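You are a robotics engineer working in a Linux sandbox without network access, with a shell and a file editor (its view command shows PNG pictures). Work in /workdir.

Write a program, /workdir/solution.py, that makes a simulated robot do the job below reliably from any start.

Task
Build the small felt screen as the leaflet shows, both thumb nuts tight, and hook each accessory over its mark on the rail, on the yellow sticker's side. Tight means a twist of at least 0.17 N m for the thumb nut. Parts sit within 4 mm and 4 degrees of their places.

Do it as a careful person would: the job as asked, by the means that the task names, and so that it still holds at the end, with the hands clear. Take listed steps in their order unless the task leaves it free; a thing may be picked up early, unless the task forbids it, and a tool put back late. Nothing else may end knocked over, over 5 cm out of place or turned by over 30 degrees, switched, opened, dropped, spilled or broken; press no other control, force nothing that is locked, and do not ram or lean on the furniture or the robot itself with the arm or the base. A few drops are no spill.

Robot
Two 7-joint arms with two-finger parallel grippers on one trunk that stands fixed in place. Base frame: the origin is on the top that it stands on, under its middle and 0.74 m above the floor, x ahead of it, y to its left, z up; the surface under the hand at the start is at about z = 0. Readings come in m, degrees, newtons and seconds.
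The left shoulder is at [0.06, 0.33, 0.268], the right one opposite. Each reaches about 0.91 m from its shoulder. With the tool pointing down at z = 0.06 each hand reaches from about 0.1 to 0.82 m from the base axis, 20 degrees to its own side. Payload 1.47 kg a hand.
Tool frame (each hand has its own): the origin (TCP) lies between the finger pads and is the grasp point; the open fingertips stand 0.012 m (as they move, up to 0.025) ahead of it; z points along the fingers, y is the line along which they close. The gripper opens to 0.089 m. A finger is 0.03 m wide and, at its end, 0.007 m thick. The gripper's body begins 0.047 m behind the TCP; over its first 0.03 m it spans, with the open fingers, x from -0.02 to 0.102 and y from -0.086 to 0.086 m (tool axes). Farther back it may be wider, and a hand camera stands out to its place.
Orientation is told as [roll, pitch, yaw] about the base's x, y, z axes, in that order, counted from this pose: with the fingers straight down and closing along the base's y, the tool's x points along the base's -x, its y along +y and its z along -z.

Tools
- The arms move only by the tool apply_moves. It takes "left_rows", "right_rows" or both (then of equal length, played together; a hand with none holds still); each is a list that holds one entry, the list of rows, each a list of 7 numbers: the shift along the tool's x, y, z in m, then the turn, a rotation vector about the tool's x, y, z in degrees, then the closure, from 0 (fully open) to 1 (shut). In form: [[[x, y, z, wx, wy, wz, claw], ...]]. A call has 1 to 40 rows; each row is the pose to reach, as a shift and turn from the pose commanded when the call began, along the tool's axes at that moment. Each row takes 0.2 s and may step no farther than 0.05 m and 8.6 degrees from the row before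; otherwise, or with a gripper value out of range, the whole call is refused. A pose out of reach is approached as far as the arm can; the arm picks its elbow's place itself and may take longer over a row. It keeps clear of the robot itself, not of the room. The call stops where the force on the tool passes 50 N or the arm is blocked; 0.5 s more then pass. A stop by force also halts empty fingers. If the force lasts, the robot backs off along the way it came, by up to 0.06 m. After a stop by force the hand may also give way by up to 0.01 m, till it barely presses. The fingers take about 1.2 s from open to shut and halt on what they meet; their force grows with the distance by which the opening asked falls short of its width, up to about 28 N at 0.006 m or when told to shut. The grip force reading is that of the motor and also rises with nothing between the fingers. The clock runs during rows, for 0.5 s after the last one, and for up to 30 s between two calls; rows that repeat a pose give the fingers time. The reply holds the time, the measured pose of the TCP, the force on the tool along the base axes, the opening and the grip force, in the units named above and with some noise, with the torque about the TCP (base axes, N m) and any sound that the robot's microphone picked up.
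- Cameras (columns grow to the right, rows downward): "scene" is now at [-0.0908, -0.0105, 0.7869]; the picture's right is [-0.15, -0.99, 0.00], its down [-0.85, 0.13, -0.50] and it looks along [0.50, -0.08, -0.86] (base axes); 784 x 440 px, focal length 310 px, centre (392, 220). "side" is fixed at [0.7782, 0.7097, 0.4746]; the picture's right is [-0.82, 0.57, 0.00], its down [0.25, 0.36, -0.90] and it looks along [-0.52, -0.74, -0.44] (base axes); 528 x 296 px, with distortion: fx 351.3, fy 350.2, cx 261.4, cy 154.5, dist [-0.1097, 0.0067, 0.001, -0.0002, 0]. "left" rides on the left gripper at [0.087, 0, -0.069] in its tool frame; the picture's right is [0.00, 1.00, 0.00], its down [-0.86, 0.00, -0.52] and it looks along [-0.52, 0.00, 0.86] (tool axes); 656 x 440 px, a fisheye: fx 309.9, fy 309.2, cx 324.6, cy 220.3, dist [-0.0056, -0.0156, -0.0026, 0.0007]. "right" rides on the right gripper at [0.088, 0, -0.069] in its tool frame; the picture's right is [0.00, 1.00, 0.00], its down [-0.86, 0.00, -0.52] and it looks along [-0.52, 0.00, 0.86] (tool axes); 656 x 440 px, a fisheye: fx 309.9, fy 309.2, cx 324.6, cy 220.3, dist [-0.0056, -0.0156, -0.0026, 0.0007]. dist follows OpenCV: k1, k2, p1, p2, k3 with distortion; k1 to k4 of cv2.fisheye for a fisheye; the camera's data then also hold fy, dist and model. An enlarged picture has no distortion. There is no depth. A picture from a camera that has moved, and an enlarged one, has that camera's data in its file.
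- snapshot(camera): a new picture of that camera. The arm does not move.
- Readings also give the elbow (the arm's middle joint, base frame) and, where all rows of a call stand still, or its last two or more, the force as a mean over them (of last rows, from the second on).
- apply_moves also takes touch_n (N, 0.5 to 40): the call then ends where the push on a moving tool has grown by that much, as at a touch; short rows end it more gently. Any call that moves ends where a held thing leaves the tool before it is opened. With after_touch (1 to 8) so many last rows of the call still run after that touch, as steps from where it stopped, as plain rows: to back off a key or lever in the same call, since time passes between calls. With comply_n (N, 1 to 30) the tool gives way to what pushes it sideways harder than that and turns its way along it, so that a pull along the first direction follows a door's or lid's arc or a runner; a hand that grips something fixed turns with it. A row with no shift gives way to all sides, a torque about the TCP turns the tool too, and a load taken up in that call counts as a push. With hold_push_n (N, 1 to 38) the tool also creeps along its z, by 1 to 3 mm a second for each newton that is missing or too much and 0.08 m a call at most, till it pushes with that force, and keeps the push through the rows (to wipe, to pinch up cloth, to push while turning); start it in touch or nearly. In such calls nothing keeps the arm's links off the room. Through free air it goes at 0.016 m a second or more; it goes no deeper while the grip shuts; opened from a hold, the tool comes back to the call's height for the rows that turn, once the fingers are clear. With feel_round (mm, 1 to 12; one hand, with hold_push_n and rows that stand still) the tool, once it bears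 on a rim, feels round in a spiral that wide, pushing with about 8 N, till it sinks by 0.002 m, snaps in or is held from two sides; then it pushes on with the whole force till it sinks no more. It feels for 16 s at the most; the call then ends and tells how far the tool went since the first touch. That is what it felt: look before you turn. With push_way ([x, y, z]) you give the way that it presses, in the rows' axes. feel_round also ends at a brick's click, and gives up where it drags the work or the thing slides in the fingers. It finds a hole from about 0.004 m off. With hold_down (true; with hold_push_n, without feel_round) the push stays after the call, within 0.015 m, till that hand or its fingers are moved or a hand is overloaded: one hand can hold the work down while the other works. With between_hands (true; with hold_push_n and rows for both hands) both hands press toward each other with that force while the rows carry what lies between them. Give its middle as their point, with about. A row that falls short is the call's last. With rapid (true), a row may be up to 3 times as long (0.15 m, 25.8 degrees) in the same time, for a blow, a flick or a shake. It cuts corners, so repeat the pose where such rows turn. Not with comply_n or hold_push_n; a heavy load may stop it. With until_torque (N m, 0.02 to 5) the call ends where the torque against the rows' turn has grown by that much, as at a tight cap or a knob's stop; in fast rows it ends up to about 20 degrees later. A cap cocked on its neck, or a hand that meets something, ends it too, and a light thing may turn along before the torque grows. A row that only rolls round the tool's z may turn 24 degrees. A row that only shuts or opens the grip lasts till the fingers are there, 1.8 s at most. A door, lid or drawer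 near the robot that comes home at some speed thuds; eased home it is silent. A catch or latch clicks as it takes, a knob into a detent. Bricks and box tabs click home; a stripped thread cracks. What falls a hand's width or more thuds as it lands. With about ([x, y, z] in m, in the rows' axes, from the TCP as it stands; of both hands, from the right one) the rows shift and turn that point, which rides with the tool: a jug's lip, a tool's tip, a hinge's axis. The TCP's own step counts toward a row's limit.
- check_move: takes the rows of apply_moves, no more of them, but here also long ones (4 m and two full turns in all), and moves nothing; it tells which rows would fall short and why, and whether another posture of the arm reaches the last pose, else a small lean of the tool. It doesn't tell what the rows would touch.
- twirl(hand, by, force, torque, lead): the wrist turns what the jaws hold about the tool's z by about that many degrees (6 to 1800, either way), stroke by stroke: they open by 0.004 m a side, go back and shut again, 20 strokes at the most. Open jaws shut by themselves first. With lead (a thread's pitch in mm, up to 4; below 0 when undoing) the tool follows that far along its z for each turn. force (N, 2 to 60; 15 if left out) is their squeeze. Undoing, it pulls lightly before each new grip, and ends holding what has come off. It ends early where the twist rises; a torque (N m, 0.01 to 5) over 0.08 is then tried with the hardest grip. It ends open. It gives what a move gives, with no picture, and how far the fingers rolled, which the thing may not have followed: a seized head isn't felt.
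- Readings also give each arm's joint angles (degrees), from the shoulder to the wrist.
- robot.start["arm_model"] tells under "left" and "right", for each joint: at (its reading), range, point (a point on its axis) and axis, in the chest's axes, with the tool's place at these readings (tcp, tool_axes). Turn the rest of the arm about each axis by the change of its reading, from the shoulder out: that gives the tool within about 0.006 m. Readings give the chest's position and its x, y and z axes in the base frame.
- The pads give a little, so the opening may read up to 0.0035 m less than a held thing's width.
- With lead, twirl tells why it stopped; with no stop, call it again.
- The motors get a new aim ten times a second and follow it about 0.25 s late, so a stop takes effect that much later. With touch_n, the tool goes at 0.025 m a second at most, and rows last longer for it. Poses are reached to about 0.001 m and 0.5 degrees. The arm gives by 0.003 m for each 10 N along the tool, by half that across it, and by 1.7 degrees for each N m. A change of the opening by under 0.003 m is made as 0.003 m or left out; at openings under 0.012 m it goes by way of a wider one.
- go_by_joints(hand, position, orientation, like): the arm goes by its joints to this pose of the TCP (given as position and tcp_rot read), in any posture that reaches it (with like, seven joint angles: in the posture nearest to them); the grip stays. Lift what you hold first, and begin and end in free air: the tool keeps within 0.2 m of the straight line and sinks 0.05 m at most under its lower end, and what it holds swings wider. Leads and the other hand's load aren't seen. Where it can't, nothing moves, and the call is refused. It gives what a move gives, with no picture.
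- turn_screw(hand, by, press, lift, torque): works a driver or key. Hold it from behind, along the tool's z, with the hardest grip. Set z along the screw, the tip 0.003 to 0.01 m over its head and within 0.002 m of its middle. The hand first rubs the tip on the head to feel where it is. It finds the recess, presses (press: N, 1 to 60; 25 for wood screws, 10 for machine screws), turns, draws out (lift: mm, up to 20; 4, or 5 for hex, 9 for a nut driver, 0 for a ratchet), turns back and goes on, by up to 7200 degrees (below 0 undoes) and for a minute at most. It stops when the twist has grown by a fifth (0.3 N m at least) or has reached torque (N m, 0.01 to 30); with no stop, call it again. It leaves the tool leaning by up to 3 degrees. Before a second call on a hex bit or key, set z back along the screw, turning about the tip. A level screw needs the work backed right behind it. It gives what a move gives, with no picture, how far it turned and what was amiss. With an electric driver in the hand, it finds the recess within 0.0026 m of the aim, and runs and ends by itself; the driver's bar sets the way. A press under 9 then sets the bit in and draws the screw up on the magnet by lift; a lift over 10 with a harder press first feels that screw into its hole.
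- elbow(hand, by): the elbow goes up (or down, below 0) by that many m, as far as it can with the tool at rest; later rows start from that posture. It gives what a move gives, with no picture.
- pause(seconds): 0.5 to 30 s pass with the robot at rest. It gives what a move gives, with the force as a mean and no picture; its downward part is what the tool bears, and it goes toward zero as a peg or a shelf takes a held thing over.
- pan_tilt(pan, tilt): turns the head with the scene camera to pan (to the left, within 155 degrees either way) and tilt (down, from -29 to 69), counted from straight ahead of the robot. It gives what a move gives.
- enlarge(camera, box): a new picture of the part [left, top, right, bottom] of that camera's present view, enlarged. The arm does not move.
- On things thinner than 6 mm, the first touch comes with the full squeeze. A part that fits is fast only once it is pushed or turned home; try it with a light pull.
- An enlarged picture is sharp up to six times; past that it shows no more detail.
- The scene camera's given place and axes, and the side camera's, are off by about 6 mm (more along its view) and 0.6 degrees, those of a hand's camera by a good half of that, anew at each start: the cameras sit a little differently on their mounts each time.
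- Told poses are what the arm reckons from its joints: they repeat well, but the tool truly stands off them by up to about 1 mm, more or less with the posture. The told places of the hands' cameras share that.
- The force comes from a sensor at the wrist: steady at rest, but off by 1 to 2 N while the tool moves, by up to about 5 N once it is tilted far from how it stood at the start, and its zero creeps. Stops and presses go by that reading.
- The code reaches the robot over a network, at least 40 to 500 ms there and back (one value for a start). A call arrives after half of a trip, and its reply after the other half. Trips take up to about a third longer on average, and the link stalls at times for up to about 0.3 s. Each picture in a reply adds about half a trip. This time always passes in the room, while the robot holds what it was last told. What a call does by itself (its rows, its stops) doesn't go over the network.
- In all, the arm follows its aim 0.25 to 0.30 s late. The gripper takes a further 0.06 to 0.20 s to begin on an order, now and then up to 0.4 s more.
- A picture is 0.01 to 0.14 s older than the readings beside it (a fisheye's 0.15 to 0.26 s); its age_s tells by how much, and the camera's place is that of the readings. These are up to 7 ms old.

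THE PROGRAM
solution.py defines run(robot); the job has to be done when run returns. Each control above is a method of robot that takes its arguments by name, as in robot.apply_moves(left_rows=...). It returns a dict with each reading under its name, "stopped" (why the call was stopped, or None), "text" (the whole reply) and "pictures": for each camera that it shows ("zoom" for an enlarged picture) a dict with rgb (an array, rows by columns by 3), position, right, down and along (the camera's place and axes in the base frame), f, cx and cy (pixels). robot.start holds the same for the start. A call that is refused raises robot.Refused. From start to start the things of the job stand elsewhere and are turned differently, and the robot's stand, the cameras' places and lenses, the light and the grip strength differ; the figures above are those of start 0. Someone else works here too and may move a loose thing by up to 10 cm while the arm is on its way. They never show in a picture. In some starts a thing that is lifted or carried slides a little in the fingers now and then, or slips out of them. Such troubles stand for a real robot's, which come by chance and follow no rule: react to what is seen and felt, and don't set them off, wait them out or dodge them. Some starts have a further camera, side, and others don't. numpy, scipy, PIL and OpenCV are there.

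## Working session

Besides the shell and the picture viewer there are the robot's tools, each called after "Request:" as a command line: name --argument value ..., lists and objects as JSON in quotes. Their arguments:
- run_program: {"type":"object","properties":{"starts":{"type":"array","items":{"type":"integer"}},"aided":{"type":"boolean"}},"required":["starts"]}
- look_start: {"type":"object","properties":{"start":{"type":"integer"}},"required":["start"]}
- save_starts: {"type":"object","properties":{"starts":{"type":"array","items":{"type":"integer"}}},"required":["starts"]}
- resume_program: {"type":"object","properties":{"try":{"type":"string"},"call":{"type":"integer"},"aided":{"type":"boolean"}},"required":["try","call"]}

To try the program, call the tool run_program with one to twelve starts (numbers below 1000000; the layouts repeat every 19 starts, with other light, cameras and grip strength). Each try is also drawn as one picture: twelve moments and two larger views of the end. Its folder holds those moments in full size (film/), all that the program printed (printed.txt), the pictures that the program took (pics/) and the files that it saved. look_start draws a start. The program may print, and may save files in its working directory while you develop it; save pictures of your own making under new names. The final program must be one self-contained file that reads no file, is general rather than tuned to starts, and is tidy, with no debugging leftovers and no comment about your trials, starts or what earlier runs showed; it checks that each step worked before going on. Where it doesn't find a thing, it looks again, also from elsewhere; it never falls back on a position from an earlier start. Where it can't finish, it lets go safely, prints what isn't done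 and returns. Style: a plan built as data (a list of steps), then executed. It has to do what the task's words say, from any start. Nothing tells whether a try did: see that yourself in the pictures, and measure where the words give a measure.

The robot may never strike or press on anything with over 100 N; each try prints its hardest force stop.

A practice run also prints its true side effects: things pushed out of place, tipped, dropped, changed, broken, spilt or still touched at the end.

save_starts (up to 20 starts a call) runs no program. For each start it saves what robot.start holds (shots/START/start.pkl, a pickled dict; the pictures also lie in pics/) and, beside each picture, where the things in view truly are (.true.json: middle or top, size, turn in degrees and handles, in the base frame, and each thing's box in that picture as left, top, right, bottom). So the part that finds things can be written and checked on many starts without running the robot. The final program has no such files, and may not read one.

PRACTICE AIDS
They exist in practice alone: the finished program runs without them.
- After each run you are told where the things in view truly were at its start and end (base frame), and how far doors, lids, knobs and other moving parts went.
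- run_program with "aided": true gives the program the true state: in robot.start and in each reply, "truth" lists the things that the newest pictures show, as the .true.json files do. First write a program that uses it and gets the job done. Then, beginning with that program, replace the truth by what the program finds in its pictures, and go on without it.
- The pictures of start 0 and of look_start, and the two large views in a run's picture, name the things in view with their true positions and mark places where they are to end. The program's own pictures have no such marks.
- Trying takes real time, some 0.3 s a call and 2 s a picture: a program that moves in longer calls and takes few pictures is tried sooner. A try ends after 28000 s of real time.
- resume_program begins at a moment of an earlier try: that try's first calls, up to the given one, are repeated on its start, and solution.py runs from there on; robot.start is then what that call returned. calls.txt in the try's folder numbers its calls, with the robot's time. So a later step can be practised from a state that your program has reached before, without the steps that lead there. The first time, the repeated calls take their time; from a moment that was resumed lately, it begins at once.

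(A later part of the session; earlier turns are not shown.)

View /workdir/dev/m4.png

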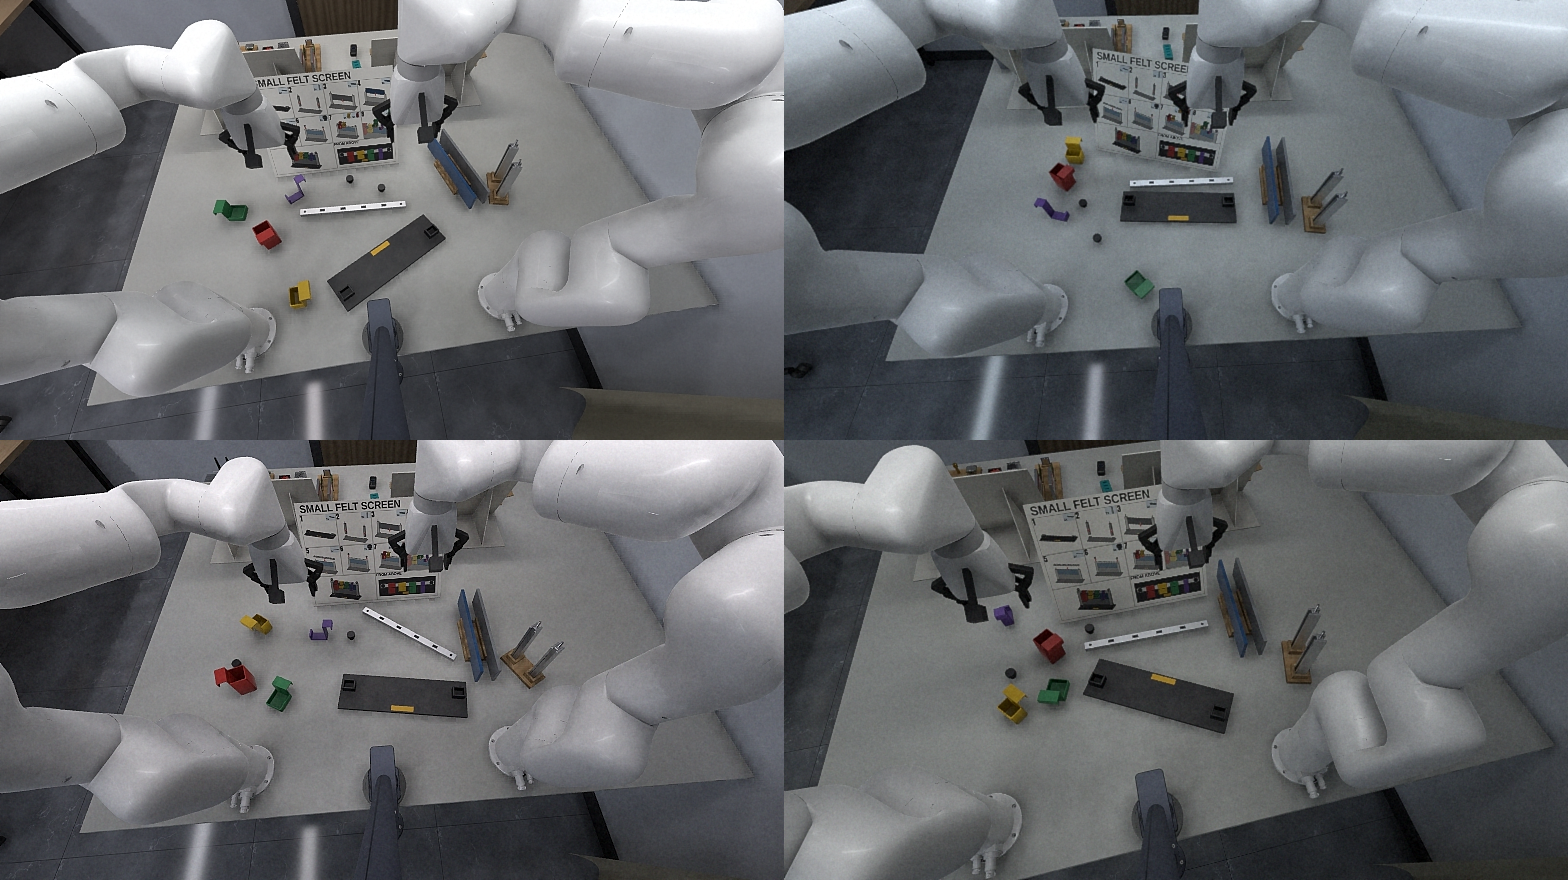

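Request:
look_start --start 3

```text
t: 0.0
left_position: [0.3678, 0.1343, 0.3192]
left_tcp_rot: [0.0, 0.0, 0.0]
left_force: [0.0, 0.0, 0.0]
left_torque: [0.0, 0.0, 0.0]
left_width: 0.0887
left_grasp_force: 0.1
left_joint angles: [54.0, -23.5, -17.5, 123.7, -7.0, 78.9, -140.8]
left_elbow: [0.0311, 0.397, 0.5571]
right_position: [0.4312, -0.2537, 0.2863]
right_tcp_rot: [0.0, 0.0, 0.0]
right_force: [0.0, 0.0, 0.0]
right_torque: [0.0, 0.0, 0.0]
right_width: 0.0887
right_grasp_force: 0.1
right_joint angles: [89.4, -46.0, -56.7, 124.0, -37.0, 86.5, -134.6]
right_elbow: [0.102, -0.521, 0.4919]
chest position: [-0.0, -0.0, 0.2679]
chest axes: [[1.0, 0.0004, 0.0], [-0.0004, 1.0, 0.0], [0.0, 0.0, 1.0]]
head pan, tilt: [-5.3, 61.2]
pictures: runs/002_start3/pics/000_scene.png, runs/002_start3/pics/000_right.png, runs/002_start3/pics/000_left.png, runs/002_start3/pics/000_side.png
```

```bash
cd /workdir; cat > dev/base0.py <<'E'
import numpy as np, cv2, pickle, json
from scipy.spatial.transform import Rotation as Rot
R0=np.diag([-1.,1.,-1.])
def rmat(rpy): return Rot.from_euler('xyz',rpy,degrees=True).as_matrix()@R0
def rpy_of(R): return Rot.from_matrix(R@R0).as_euler('xyz',degrees=True)
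class Arm:
    def __init__(s,robot,side):
        s.r=robot; s.side=side
        s.p=np.array(robot.start[side+'_position'],float); s.R=rmat(robot.start[side+'_tcp_rot']); s.c=0.0; s.last=robot.start
    def sync(s,rep):
        s.p=np.array(rep[s.side+'_position'],float); s.R=rmat(rep[s.side+'_tcp_rot'])
    def move(s,p=None,R=None,c=None,step=0.04,astep=8,hold=0,**kw):
        p=s.p if p is None else np.array(p,float); R=s.R if R is None else R; c=s.c if c is None else c
        rv=Rot.from_matrix(s.R.T@R).as_rotvec(degrees=True); d=s.R.T@(p-s.p)
        n=max(1,int(np.ceil(max(np.linalg.norm(d)/step,np.linalg.norm(rv)/astep))))
        rows=[[*(d*k/n),*(rv*k/n),c] for k in range(1,n+1)]
        rows+=[rows[-1]]*hold
        rep=s.r.apply_moves(**{s.side+'_rows':[[list(map(float,r)) for r in rows]]},**kw)
        s.c=c; s.last=rep
        if rep['stopped']: s.sync(rep); print('STOP',rep['stopped'])
        else: s.p=p; s.R=R
        return rep
E
cat dev/base0.py > solution.py; cat >> solution.py <<'E'
def run(robot):
    L=Arm(robot,'left'); R=Arm(robot,'right')
    print([m for m in dir(robot) if not m.startswith('_')])
    rep=L.move([0.35,0.45,0.35]); print(rep['text']); print(rep.keys(), rep['pictures'].keys())
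    rep=R.move([0.35,-0.45,0.35]); 
    rep=robot.snapshot(camera='scene'); print(rep['text'])
    rep=robot.enlarge(camera='scene',box=[270,60,450,200]); print(rep['text']); print({k:(v if k!='rgb' else v.shape) for k,v in rep['pictures']['zoom'].items()})
    R.move([0.36,-0.03,0.30],rmat([0,-20,0]))
    rep=robot.snapshot(camera='right'); print(rep['text'])
    for b in ([150,120,330,260],[300,120,480,260],[150,230,330,370],[300,230,480,370]):
        rep=robot.enlarge(camera='right',box=b); print(rep['text']); print({k:(v if k!='rgb' else v.shape) for k,v in rep['pictures']['zoom'].items()})
E
```

```text
(no output)
```

Request:
run_program --starts '[0]'

```text
start 0: the program ran to its end; ended at 11 s after 10 calls; force stops 0; side effects: none; picture: runs/003_start0/film.png
truly, at the start (base frame, m): screen foot middle [0.315, -0.002, 0.016], turned -94.0 degrees; grooved post middle [0.405, -0.431, 0.101], turned -70.0 degrees; grooved post middle [0.47, -0.407, 0.101], turned -70.0 degrees; grey felt panel middle [0.376, -0.324, 0.045], turned 0.0 degrees; blue felt panel middle [0.376, -0.276, 0.045], turned 0.0 degrees; top rail middle [0.411, -0.08, 0.007], turned -89.0 degrees; pen cup middle [0.554, 0.354, 0.047], turned 100.0 degrees; card pocket middle [0.16, 0.014, 0.034], turned 38.0 degrees; clip dish middle [0.216, 0.302, 0.027], turned -62.0 degrees; headset hook middle [0.507, 0.272, 0.037], turned -69.0 degrees; thumb nut middle [0.167, 0.129, 0.011], turned 93.0 degrees; thumb nut middle [0.331, 0.391, 0.011], turned 13.0 degrees; leaflet middle [0.592, -0.033, 0.133], turned -88.0 degrees; panel holder middle [0.376, -0.3, 0.014], turned -90.0 degrees; post holder middle [0.437, -0.419, 0.014], turned -70.0 degrees
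truly, at the end (base frame, m): screen foot middle [0.315, -0.002, 0.016], turned -94.0 degrees; grooved post middle [0.405, -0.431, 0.101], turned -70.0 degrees; grooved post middle [0.47, -0.407, 0.101], turned -70.0 degrees; grey felt panel middle [0.376, -0.324, 0.045], turned 0.0 degrees; blue felt panel middle [0.376, -0.276, 0.045], turned 0.0 degrees; top rail middle [0.411, -0.08, 0.007], turned -89.0 degrees; pen cup middle [0.554, 0.354, 0.047], turned 100.0 degrees; card pocket middle [0.16, 0.014, 0.034], turned 38.0 degrees; clip dish middle [0.216, 0.302, 0.027], turned -62.0 degrees; headset hook middle [0.507, 0.272, 0.037], turned -69.0 degrees; thumb nut middle [0.167, 0.129, 0.011], turned 93.0 degrees; thumb nut middle [0.331, 0.391, 0.011], turned 13.0 degrees; leaflet middle [0.592, -0.033, 0.133], turned -88.0 degrees; panel holder middle [0.376, -0.3, 0.014], turned -90.0 degrees
ion: [0.3766, -0.1082, 0.3138]
right_tcp_rot: [0.0, 0.0, 0.0]
right_force: [0.0, -0.2, 0.2]
right_torque: [0.03, 0.0, 0.0]
right_width: 0.0888
right_grasp_force: 0.0
right_joint angles: [49.4, -18.5, -12.3, 121.1, -4.0, 77.1, -141.3]
right_elbow: [0.0399, -0.371, 0.5619]
left joints allow a turn about the tool's z of: [60.0, -360.0]
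chest position: [0.0001, -0.0001, 0.2679]
chest axes: [[1.0, 0.0001, 0.0], [-0.0001, 1.0, 0.0], [0.0, 0.0, 1.0]]
head pan, tilt: [-8.6, 59.7]
dict_keys(['stopped', 'text', 't', 'left_position', 'left_tcp_rot', 'left_force', 'left_torque', 'left_width', 'left_grasp_force', 'left_joint angles', 'left_elbow', 'right_position', 'right_tcp_rot', 'right_force', 'right_torque', 'right_width', 'right_grasp_force', 'right_joint angles', 'right_elbow', "left joints allow a turn about the tool's z of", 'chest position', 'chest axes', 'head pan, tilt', 'pictures']) dict_keys([])
taken
3.14 times; it has an f, cx and cy of its own
{'position': array([-0.0908, -0.0105,  0.7869]), 'right': array([-0.1492, -0.9888,  0.    ]), 'down': array([-0.8536,  0.1288, -0.5048]), 'along': array([ 0.4991, -0.0753, -0.8633]), 'f': 974.5, 'cx': 492.6, 'cy': 502.9, 'age_s': 0.042, 'rgb': (440, 784, 3)}
taken
3.10 times; it has an f, cx and cy of its own
{'position': array([ 0.2557, -0.0316,  0.3354]), 'right': array([-0.e+00,  1.e+00, -7.e-04]), 'down': array([6.282e-01, 5.000e-04, 7.781e-01]), 'along': array([ 7.781e-01, -3.000e-04, -6.282e-01]), 'f': 962.2, 'cx': 638.6, 'cy': 441.5, 'age_s': 0.226, 'rgb': (656, 656, 3)}
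3.22 times; it has an f, cx and cy of its own
{'position': array([ 0.2557, -0.0315,  0.3354]), 'right': array([-1.e-04,  1.e+00, -8.e-04]), 'down': array([6.282e-01, 6.000e-04, 7.781e-01]), 'along': array([ 7.781e-01, -4.000e-04, -6.282e-01]), 'f': 998.8, 'cx': 82.4, 'cy': 442.5, 'age_s': 0.223, 'rgb': (656, 656, 3)}
2.92 times; it has an f, cx and cy of its own
{'position': array([ 0.2557, -0.0315,  0.3354]), 'right': array([-1.e-04,  1.e+00, -8.e-04]), 'down': array([6.283e-01, 7.000e-04, 7.780e-01]), 'along': array([ 7.780e-01, -4.000e-04, -6.283e-01]), 'f': 905.8, 'cx': 638.8, 'cy': 39.1, 'age_s': 0.22, 'rgb': (656, 656, 3)}
3.05 times; it has an f, cx and cy of its own
{'position': array([ 0.2557, -0.0315,  0.3354]), 'right': array([-2.e-04,  1.e+00, -8.e-04]), 'down': array([6.282e-01, 7.000e-04, 7.781e-01]), 'along': array([ 7.781e-01, -3.000e-04, -6.282e-01]), 'f': 944.2, 'cx': 81.7, 'cy': 35.9, 'age_s': 0.24, 'rgb': (656, 656, 3)}
```

```bash
cd /workdir; ls -R runs/003_start0; head -c 1500 runs/003_start0/printed.txt; cat runs/003_start0/calls.txt | cut -c1-200; cd runs/003_start0/pics; python3 -c "
import cv2,numpy as np,glob
f=sorted(glob.glob('*zoom*.png'))[-4:]
ims=[cv2.imread(x) for x in f]
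cv2.imwrite('/workdir/dev/t.png',np.vstack([np.hstack(ims[:2]),np.hstack(ims[2:])])[::-1,::-1])
"
```

```text
runs/003_start0:
calls.txt
film
film.png
pics
printed.txt
solution.py

runs/003_start0/film:
00_0s.png
01_0s.png
02_5s.png
03_5s.png
04_5s.png
05_5s.png
06_5s.png
07_10s.png
08_10s.png
09_10s.png
10_11s.png
11_11s.png

runs/003_start0/pics:
000_left.json
000_left.png
000_right.json
000_right.png
000_scene.json
000_scene.png
000_side.json
000_side.png
004_scene.json
004_scene.png
005_zoom.json
005_zoom.png
007_right.json
007_right.png
008_zoom.json
008_zoom.png
009_zoom.json
009_zoom.png
010_zoom.json
010_zoom.png
011_zoom.json
011_zoom.png
['Refused', 'start']
t: 2.0
left_position: [0.3492, 0.4502, 0.3501]
left_tcp_rot: [-0.2, -0.1, 0.0]
left_force: [-0.2, -0.1, 0.1]
left_torque: [0.02, -0.03, 0.0]
left_width: 0.0888
left_grasp_force: 0.1
left_joint angles: [56.1, -58.2, -43.3, 122.6, -36.6, 103.6, -160.3]
left_elbow: [-0.0381, 0.5399, 0.455]
right_position: [0.3766, -0.1082, 0.3138]
right_tcp_rot: [0.0, 0.0, 0.0]
right_force: [0.0, -0.2, 0.2]
right_torque: [0.03, 0.0, 0.0]
right_width: 0.0888
right_grasp_force: 0.0
right_joint angles: [49.4, -18.5, -12.3, 121.1, -4.0, 77.1, -141.3]
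right_elbow: [0.0399, -0.371, 0.5619]
left joints allow a turn about the tool's z of: [60.0, -360.0]
chest position: [0.0001, -0.0001, 0.2679]
chest axes: [[1.0, 0.0001, 0.0], [-0.0001, 1.0, 0.0], [0.0, 0.0, 1.0]]
head pan, tilt: [-8.6, 59.7]
dict_keys(['stopped', 'text', 't', 'left_position', 'left_tcp_rot', 'left_force', 'left_torque', 'left_width', 'left_grasp_force', 'left_joint angles', 'left_elbow', 'right_position', 'right_tcp_rot', 'right_force', 'right_torque', 'right_width', 'right_grasp_force', 'right_joint angles', 'right_elbow', "left joints allow a turn about the tool's z of", 'chest position', 'chest axes', 'head pan, tilt', 'pictures']) dict_keys([])
taken
3.14 times; it has an f, cx and cy of its own
{'position': array([-0.0908, -0.0105,  0.7869]), 'right': array([-0.1492, -0.9888,  0.    ]), 'down': array([-0.8536,  0.1288, -0.5048]), 'along': array([ 0.4991, -0.0753, -0.8633]), 'f': 974.5, 'cx': 492.6, 'cy': 502.91 2.0 s apply_moves
2 5.3 s apply_moves
3 5.4 s snapshot
4 5.6 s enlarge
5 9.4 s apply_moves
6 9.5 s snapshot
7 9.7 s enlarge
8 10.0 s enlarge
9 10.2 s enlarge
10 10.4 s enlarge
```

View /workdir/dev/t.png

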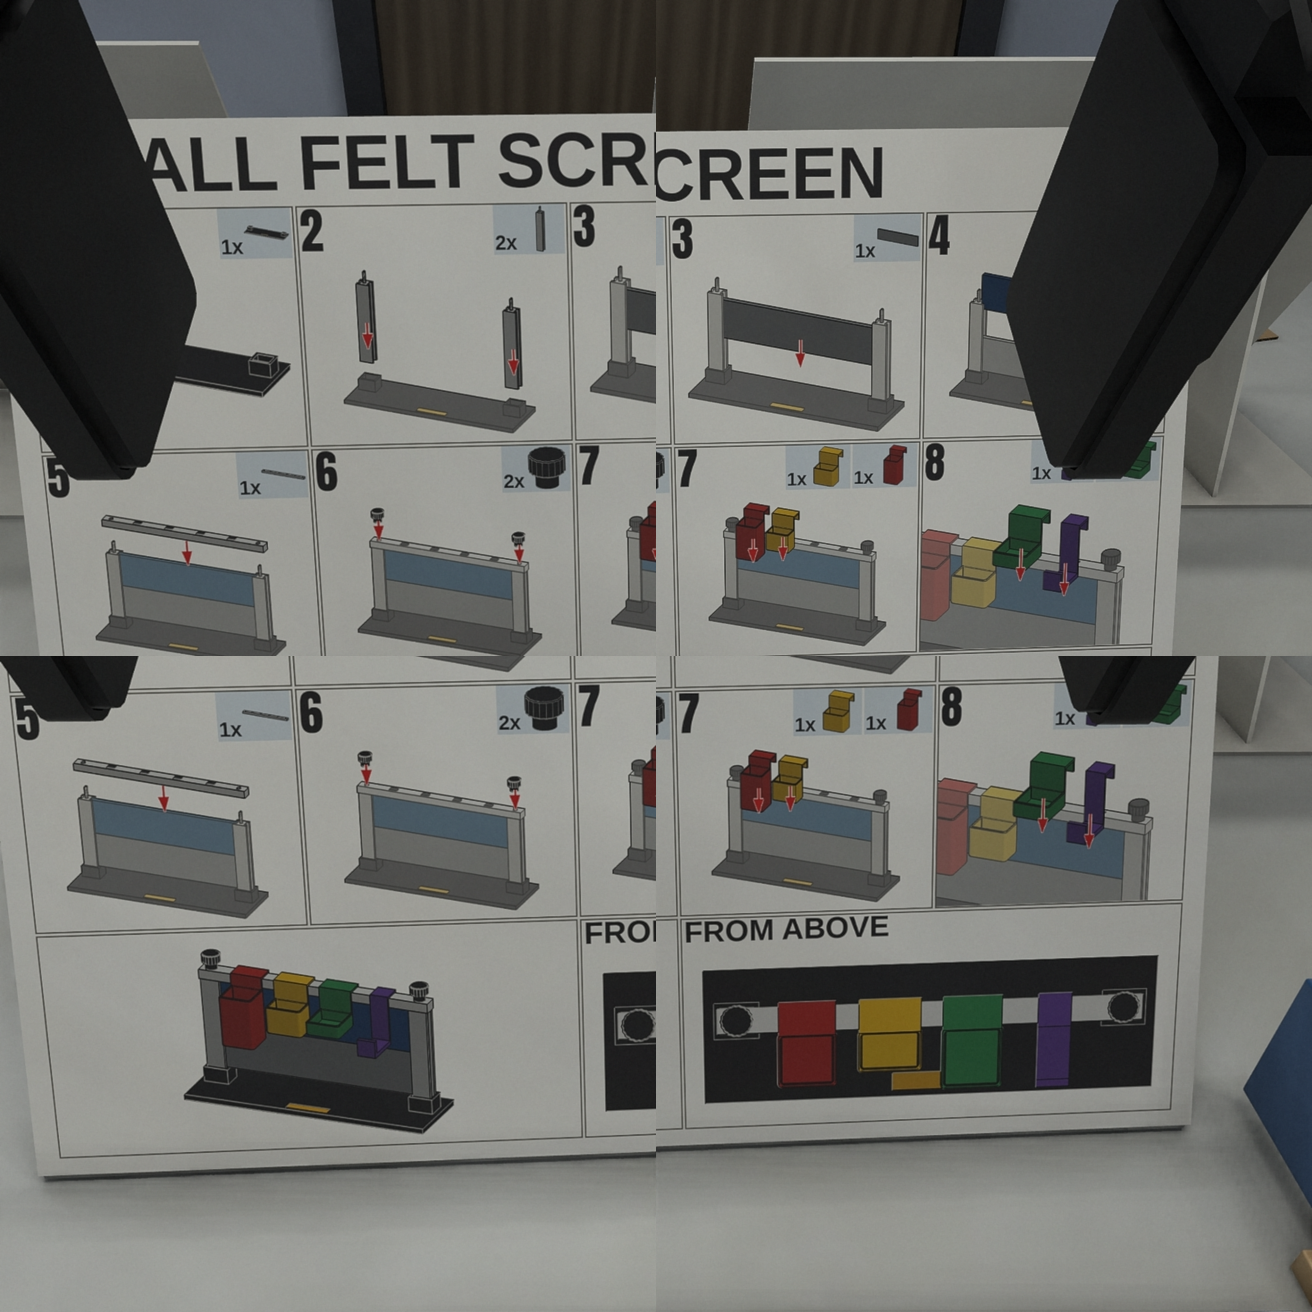

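View /workdir/runs/003_start0/film.png

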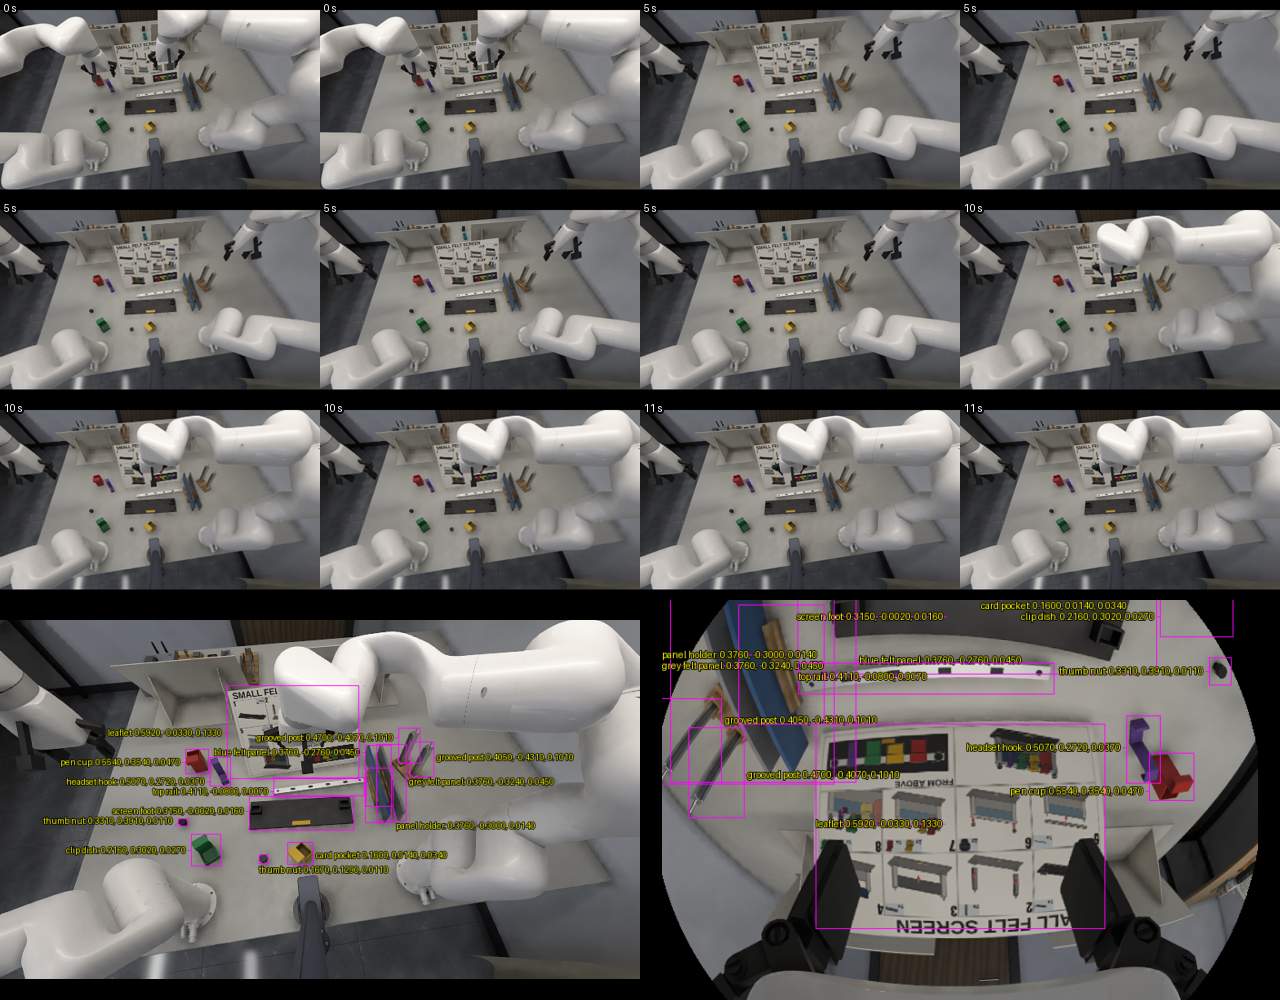

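```bash
cd /workdir; cat > dev/cam.py <<'E'
import numpy as np, cv2, json, glob, pickle
def load(png):
    d=json.load(open(png[:-4]+'.json')); d={k:(np.array(v) if isinstance(v,list) else v) for k,v in d.items()}
    d['rgb']=cv2.imread(png)[:,:,::-1].copy(); return d
def project(c,P):
    P=np.asarray(P,float); q=(P-c['position'])@np.array([c['right'],c['down'],c['along']]).T
    x,y,z=q[...,0],q[...,1],q[...,2]
    fy=c.get('fy',c['f'])
    if c.get('model')=='fisheye':
        r=np.hypot(x,y)+1e-12; th=np.arctan2(r,z); k=c['dist']; t2=th*th
        td=th*(1+t2*(k[0]+t2*(k[1]+t2*(k[2]+t2*k[3]))))
        u,v=x/r*td,y/r*td
    else:
        u,v=x/z,y/z
        if c.get('model')=='radial':
            k=c['dist']; r2=u*u+v*v; s=1+k[0]*r2+k[1]*r2*r2
            u,v=u*s,v*s
    return np.stack([c['f']*u+c['cx'],fy*v+c['cy']],-1)
def plane(c,o,ex,ey,xr,yr,res):
    xs=np.arange(xr[0],xr[1],res); ys=np.arange(yr[0],yr[1],res)
    P=np.array(o)+xs[None,:,None]*np.array(ex)+ys[:,None,None]*np.array(ey)
    uv=project(c,P).astype(np.float32)
    return cv2.remap(c['rgb'],uv[...,0]-0.5*0,uv[...,1]-0.5*0,cv2.INTER_CUBIC)
def truth(s):
    T={}
    for f in glob.glob(f'/workdir/shots/{s%19}/pics/*.true.json'):
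        for t in json.load(open(f))['things']: T[(t['name'],tuple(t['centre']))]=t
    return list(T.values())
E
cat > dev/leaf.py <<'E'
from cam import *
rows=[]
for s in range(19):
    t=[t for t in truth(s) if t['name']=='leaflet'][0]
    a=np.radians(t['yaw']); ex=np.array([np.cos(a),np.sin(a),0]); n=np.array([-np.sin(a),np.cos(a),0])
    up=n*0.193+np.array([0,0,0.265]); up/=np.linalg.norm(up)
    ims=[plane(load(f'/workdir/shots/{s}/pics/000_{c}.png'),t['centre'],ex,-up,(-.22,.22),(-0.12,.18),0.0017) for c in('scene','right')]
    rows.append(np.hstack(ims))
rows+= [rows[0]*0]*2
cv2.imwrite('/workdir/dev/t.png',np.vstack([np.hstack(rows[i:i+3]) for i in range(0,21,3)])[:,:,::-1])
E
cd dev; python3 leaf.py
```

```text
(no output)
```

View /workdir/dev/t.png

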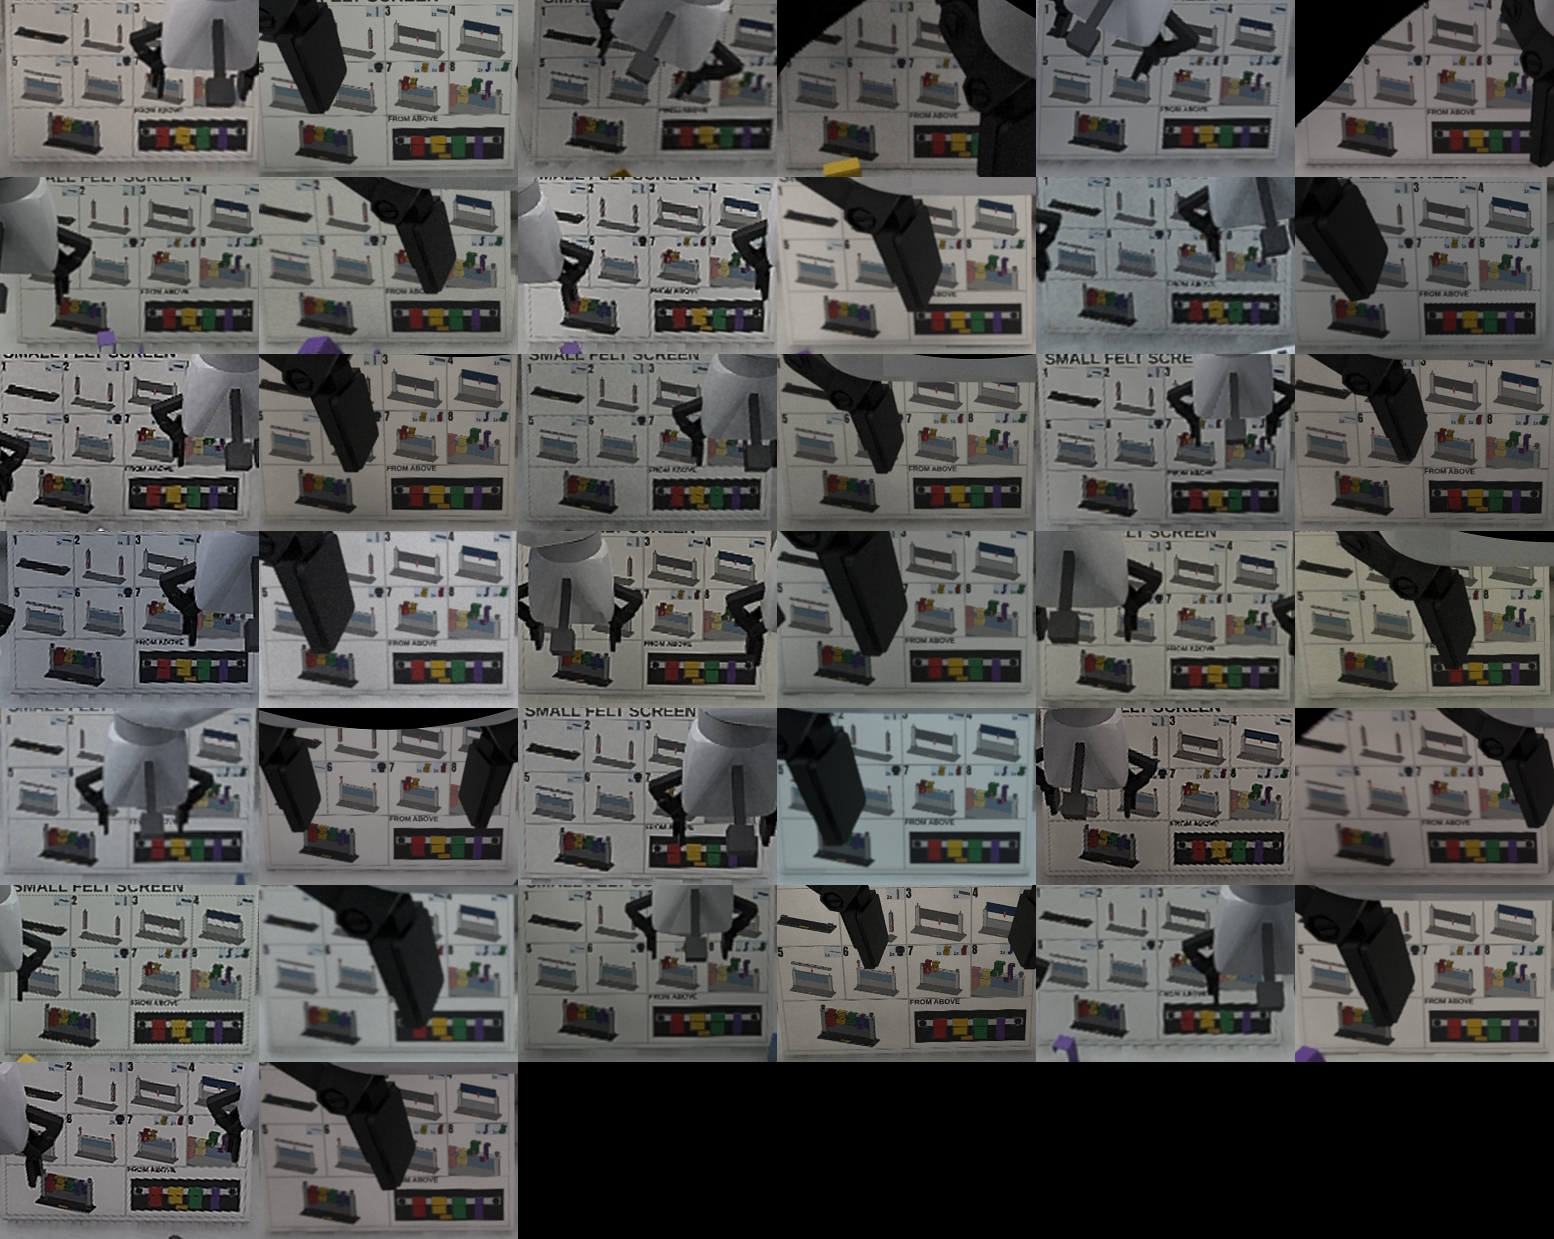

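```bash
cd /workdir; cat >> dev/base0.py <<'E'
def project(c,P):
    P=np.asarray(P,float); q=(P-c['position'])@np.array([c['right'],c['down'],c['along']]).T
    x,y,z=q[...,0],q[...,1],q[...,2]
    fy=c.get('fy',c['f'])
    if c.get('model')=='fisheye':
        r=np.hypot(x,y)+1e-12; th=np.arctan2(r,z); k=c['dist']; t2=th*th
        td=th*(1+t2*(k[0]+t2*(k[1]+t2*(k[2]+t2*k[3]))))
        u,v=x/r*td,y/r*td
    else:
        u,v=x/z,y/z
    return np.stack([c['f']*u+c['cx'],fy*v+c['cy']],-1)
def view(a,tgt,yaw,pitch,dist,half,off=20):
    R=Rot.from_euler('z',yaw,degrees=True).as_matrix()@rmat([0,pitch,0])
    d=R@np.array([-np.sin(np.radians(off)),0,np.cos(np.radians(off))])
    cam=np.array(tgt)-d*dist
    p=cam-R@np.array([0.088,0,-0.069])
    a.move(p,R,hold=2)
    c=a.r.snapshot(camera=a.side)['pictures'][a.side]
    u,v=project(c,tgt); h=half/dist*310
    a.r.enlarge(camera=a.side,box=[int(u-h),int(max(0,v-h)),int(u+h),int(v+h)])
    print(tgt,yaw,pitch,np.round(p,3),a.last[a.side+'_position'],a.last[a.side+'_joint angles'])
E
cat dev/base0.py > solution.py; cat >> solution.py <<'E'
def run(robot):
    L=Arm(robot,'left'); R=Arm(robot,'right')
    print(json.dumps(robot.start['truth'])[:700])
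    L.move([0.35,0.45,0.35])
    view(R,[0.325,-0.152,0.02],0,0,0.19,0.04,10)
    view(R,[0.325,-0.152,0.02],-70,-10,0.19,0.04,20)
    view(R,[0.414,-0.23,0.01],0,0,0.23,0.04,5)
    R.move([0.35,-0.3,0.33])
    view(R,[0.405,-0.431,0.17],0,0,0.17,0.035,5)
    view(R,[0.405,-0.431,0.17],-70,0,0.17,0.035,5)
    view(R,[0.437,-0.419,0.12],-70,-15,0.25,0.11,30)
    R.move([0.4,-0.45,0.33],rmat([0,0,0]))
    view(R,[0.405,-0.431,0.12],20,-15,0.25,0.11,30)
    R.move([0.4,-0.45,0.33],rmat([0,0,0]))
    view(R,[0.437,-0.419,0.12],110,-15,0.25,0.11,30)
    R.move([0.4,-0.45,0.33],rmat([0,0,0]))
    view(R,[0.28,-0.3,0.045],0,0,0.25,0.07,20)
    view(L,[0.331,0.391,0.011],0,0,0.17,0.03,5)
    view(L,[0.331,0.391,0.011],0,-25,0.17,0.03,25)
    L.move([0.35,0.40,0.25],rmat([0,0,0]))
    for t,y in (([0.554, 0.354, 0.047],10),([0.507, 0.272, 0.037],21),([0.216, 0.302, 0.027],28),([0.16, 0.014, 0.034],-52)):
        view(L,t,y,0,0.24,0.06,5)
        L.move([t[0],t[1],0.25],rmat([0,0,0]))
    view(L,[0.554, 0.354, 0.047],10,-25,0.24,0.065,30)
    L.move([0.35,0.40,0.25],rmat([0,0,0]))
    view(L,[0.507, 0.272, 0.037],21,-25,0.24,0.06,30)
    L.move([0.35,0.40,0.25],rmat([0,0,0]))
    view(L,[0.216, 0.302, 0.027],-62,-20,0.22,0.06,30)
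    L.move([0.3,0.20,0.25],rmat([0,0,0]))
    view(L,[0.16, 0.014, 0.034],-142,-20,0.22,0.06,30)
E
cat > dev/mont.py <<'E'
import cv2,numpy as np,glob,sys
pat,a,b,cols,size=sys.argv[1],int(sys.argv[2]),int(sys.argv[3]),int(sys.argv[4]),int(sys.argv[5])
g=float(sys.argv[6]) if len(sys.argv)>6 else 1
f=sorted(glob.glob(pat))[a:b]
ims=[]
for x in f:
    im=cv2.imread(x); im=cv2.resize(im,(size,int(size*im.shape[0]/im.shape[1])),interpolation=cv2.INTER_AREA if size<im.shape[1] else cv2.INTER_CUBIC)
    im=(255*(im/255.)**g).astype(np.uint8)
    cv2.putText(im,x.split('/')[-1][:-4],(3,14),0,0.5,(0,255,255),1); ims.append(im)
h=max(i.shape[0] for i in ims); ims=[np.pad(i,((0,h-i.shape[0]),(0,0),(0,0))) for i in ims]
while len(ims)%cols: ims.append(ims[0]*0)
cv2.imwrite('/workdir/dev/t.png',np.vstack([np.hstack(ims[i:i+cols]) for i in range(0,len(ims),cols)]))
E
```

```text
(no output)
```

Request:
run_program --starts '[0]' --aided true

```text
start 0: the program ran to its end; ended at 79 s after 70 calls; force stops 0; side effects: none; picture: runs/004_start0/film.png
truly, at the start (base frame, m): screen foot middle [0.315, -0.002, 0.016], turned -94.0 degrees; grooved post middle [0.405, -0.431, 0.101], turned -70.0 degrees; grooved post middle [0.47, -0.407, 0.101], turned -70.0 degrees; grey felt panel middle [0.376, -0.324, 0.045], turned 0.0 degrees; blue felt panel middle [0.376, -0.276, 0.045], turned 0.0 degrees; top rail middle [0.411, -0.08, 0.007], turned -89.0 degrees; pen cup middle [0.554, 0.354, 0.047], turned 100.0 degrees; card pocket middle [0.16, 0.014, 0.034], turned 38.0 degrees; clip dish middle [0.216, 0.302, 0.027], turned -62.0 degrees; headset hook middle [0.507, 0.272, 0.037], turned -69.0 degrees; thumb nut middle [0.167, 0.129,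 0.011], turned 93.0 degrees; thumb nut middle [0.331, 0.391, 0.011], turned 13.0 degrees; leaflet middle [0.592, -0.033, 0.133], turned -88.0 degrees; panel holder middle [0.376, -0.3, 0.014], turned -90.0 degrees; post holder middle [0.437, -0.419, 0.014], turned -70.0 degrees
truly, at the end (base frame, m): screen foot middle [0.315, -0.002, 0.016], turned -94.0 degrees; grooved post middle [0.405, -0.431, 0.101], turned -70.0 degrees; grooved post middle [0.47, -0.407, 0.101], turned -70.0 degrees; grey felt panel middle [0.376, -0.324, 0.045], turned 0.0 degrees; blue felt panel middle [0.376, -0.276, 0.045], turned 0.0 degrees; top rail middle [0.411, -0.08, 0.007], turned -89.0 degrees; pen cup middle [0.554, 0.354, 0.047], turned 100.0 degrees; card pocket middle [0.16, 0.014, 0.034], turned 38.0 degrees; clip dish middle [0.216, 0.302, 0.027], turned -62.0 degrees; headset hook middle [0.507, 0.272, 0.037], turned -69.0 degrees; thumb nut middle [0.167, 0.129, 0.011], turned 93.0 degrees; thumb nut middle [0.331, 0.391, 0.011], turned 13.0 degrees; leaflet middle [0.592, -0.033, 0.133], turned -88.0 degrees; panel holder middle [0.376, -0.3, 0.014], turned -90.0 degrees; post holder middle [0.437, -0.419, 0.014], turned -70.0 degrees; leaflet middle [0.896, -0.29, 0.133], turned 90.0 degrees
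t_top_z": [0.012, 0.078]}, {"name": "blue felt panel", "centre": [0.376, -0.276, 0.045], "size": [0.284, 0.009, 0.066], "yaw": 0.0, "tilt": 0, "foot_t
[0.325, -0.152, 0.02] 0 0 [ 0.38  -0.152  0.138] [0.3803, -0.1526, 0.1387] [46.2, -12.9, -17.1, 145.9, -5.2, 46.6, -146.9]
[0.325, -0.152, 0.02] -70 -10 [ 0.326 -0.155  0.132] [0.3266, -0.1555, 0.1318] [36.3, -18.9, 2.3, 152.7, -11.4, 49.9, -63.8]
[0.414, -0.23, 0.01] 0 0 [ 0.482 -0.23   0.17 ] [0.4821, -0.2303, 0.1708] [36.5, -2.9, -23.1, 129.9, -1.4, 53.0, -165.8]
[0.405, -0.431, 0.17] 0 0 [ 0.478 -0.431  0.27 ] [0.4781, -0.4313, 0.2702] [59.8, -23.4, -63.8, 118.6, -21.9, 73.6, -175.5]
[0.405, -0.431, 0.17] -70 0 [ 0.43 -0.5   0.27] [0.4295, -0.5002, 0.2706] [37.5, -24.7, -53.4, 123.2, -20.5, 73.1, -116.9]
[0.437, -0.419, 0.12] -70 -15 [ 0.412 -0.35   0.253] [0.4115, -0.3494, 0.2534] [35.4, -30.5, -25.2, 139.4, -29.5, 69.5, -86.0]
[0.405, -0.431, 0.12] 20 -15 [ 0.336 -0.456  0.253] [0.3354, -0.4559, 0.2534] [51.9, -89.5, -48.3, 146.4, -54.4, 96.3, -174.7]
[0.437, -0.419, 0.12] 110 -15 [ 0.462 -0.488  0.253] [0.425, -0.466, 0.2986] [123.5, -110.8, -19.5, 111.7, -80.4, 155.7, -175.2]
[0.28, -0.3, 0.045] 0 0 [ 0.282 -0.3    0.211] [0.5091, -0.2269, 0.2262] [137.3, -89.0, -59.3, 101.0, -75.0, 127.4, -50.7]
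[0.331, 0.391, 0.011] 0 0 [0.404 0.391 0.111] [0.4036, 0.3915, 0.1118] [69.3, -53.3, -76.0, 146.1, -57.6, 67.2, -146.6]
[0.331, 0.391, 0.011] 0 -25 [0.31  0.391 0.095] [0.3174, 0.3908, 0.0967] [20.8, -76.5, -71.0, 180.2, -81.0, 55.2, -155.1]
[0.554, 0.354, 0.047] 10 0 [0.62  0.366 0.217] [0.6319, 0.3657, 0.2072] [127.2, -42.7, -110.3, 88.2, -39.8, 79.8, -149.3]
[0.507, 0.272, 0.037] 21 0 [0.57  0.296 0.207] [0.5804, 0.2961, 0.1992] [122.3, -33.6, -105.2, 103.8, -33.7, 71.9, -131.8]
[0.216, 0.302, 0.027] 28 0 [0.275 0.333 0.197] [0.286, 0.3335, 0.1995] [48.0, -64.5, -38.7, 157.9, -33.7, 84.0, -117.6]
[0.16, 0.014, 0.034] -52 0 [ 0.201 -0.039  0.204] [0.2125, -0.0385, 0.209] [101.6, -14.0, -33.0, 132.4, -6.7, 60.2, -159.2]
[0.554, 0.354, 0.047] 10 -25 [0.468 0.339 0.159] [0.4768, 0.339, 0.1554] [61.5, -32.3, -63.5, 150.2, -61.9, 36.1, -124.8]
[0.507, 0.272, 0.037] 21 -25 [0.425 0.241 0.149] [0.4342, 0.2404, 0.1466] [58.8, -23.9, -41.0, 153.9, -54.2, 38.6, -99.3]
[0.216, 0.302, 0.027] -62 -20 [0.187 0.357 0.134] [0.2564, 0.372, 0.1793] [57.1, -116.3, -49.3, 163.4, -53.7, 114.4, -175.7]
[0.16, 0.014, 0.034] -142 -20 [0.209 0.052 0.141] [0.4025, 0.1434, 0.1829] [136.7, -115.8, -53.4, 125.2, -75.0, 122.7, -175.5]
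```

```bash
cd /workdir; python3 dev/mont.py 'runs/004_start0/pics/*zoom.png' 0 9 3 500 0.6
```

```text
(no output)
```

View /workdir/dev/t.png

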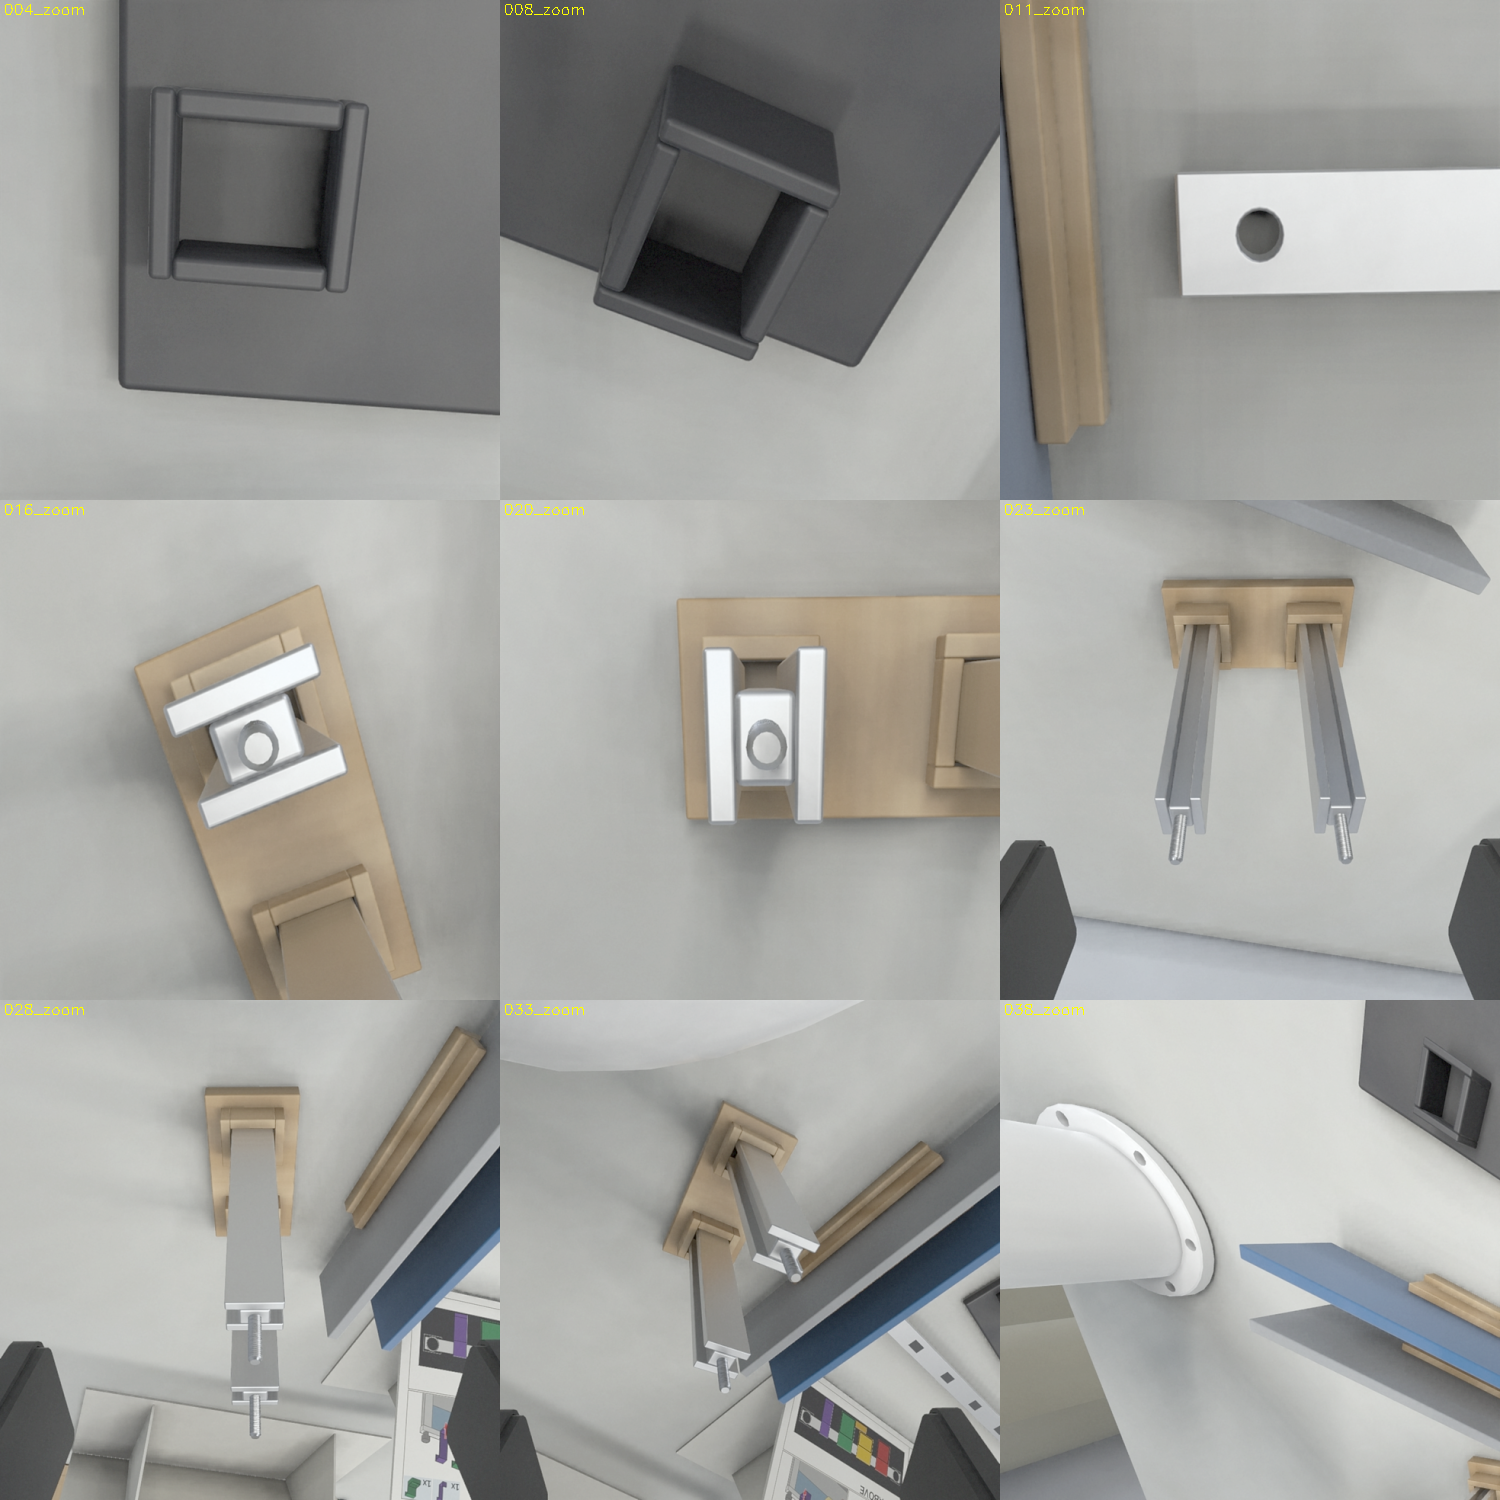

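```bash
cd /workdir; python3 dev/mont.py 'runs/004_start0/pics/*zoom.png' 9 18 3 500 0.6
```

```text
(no output)
```

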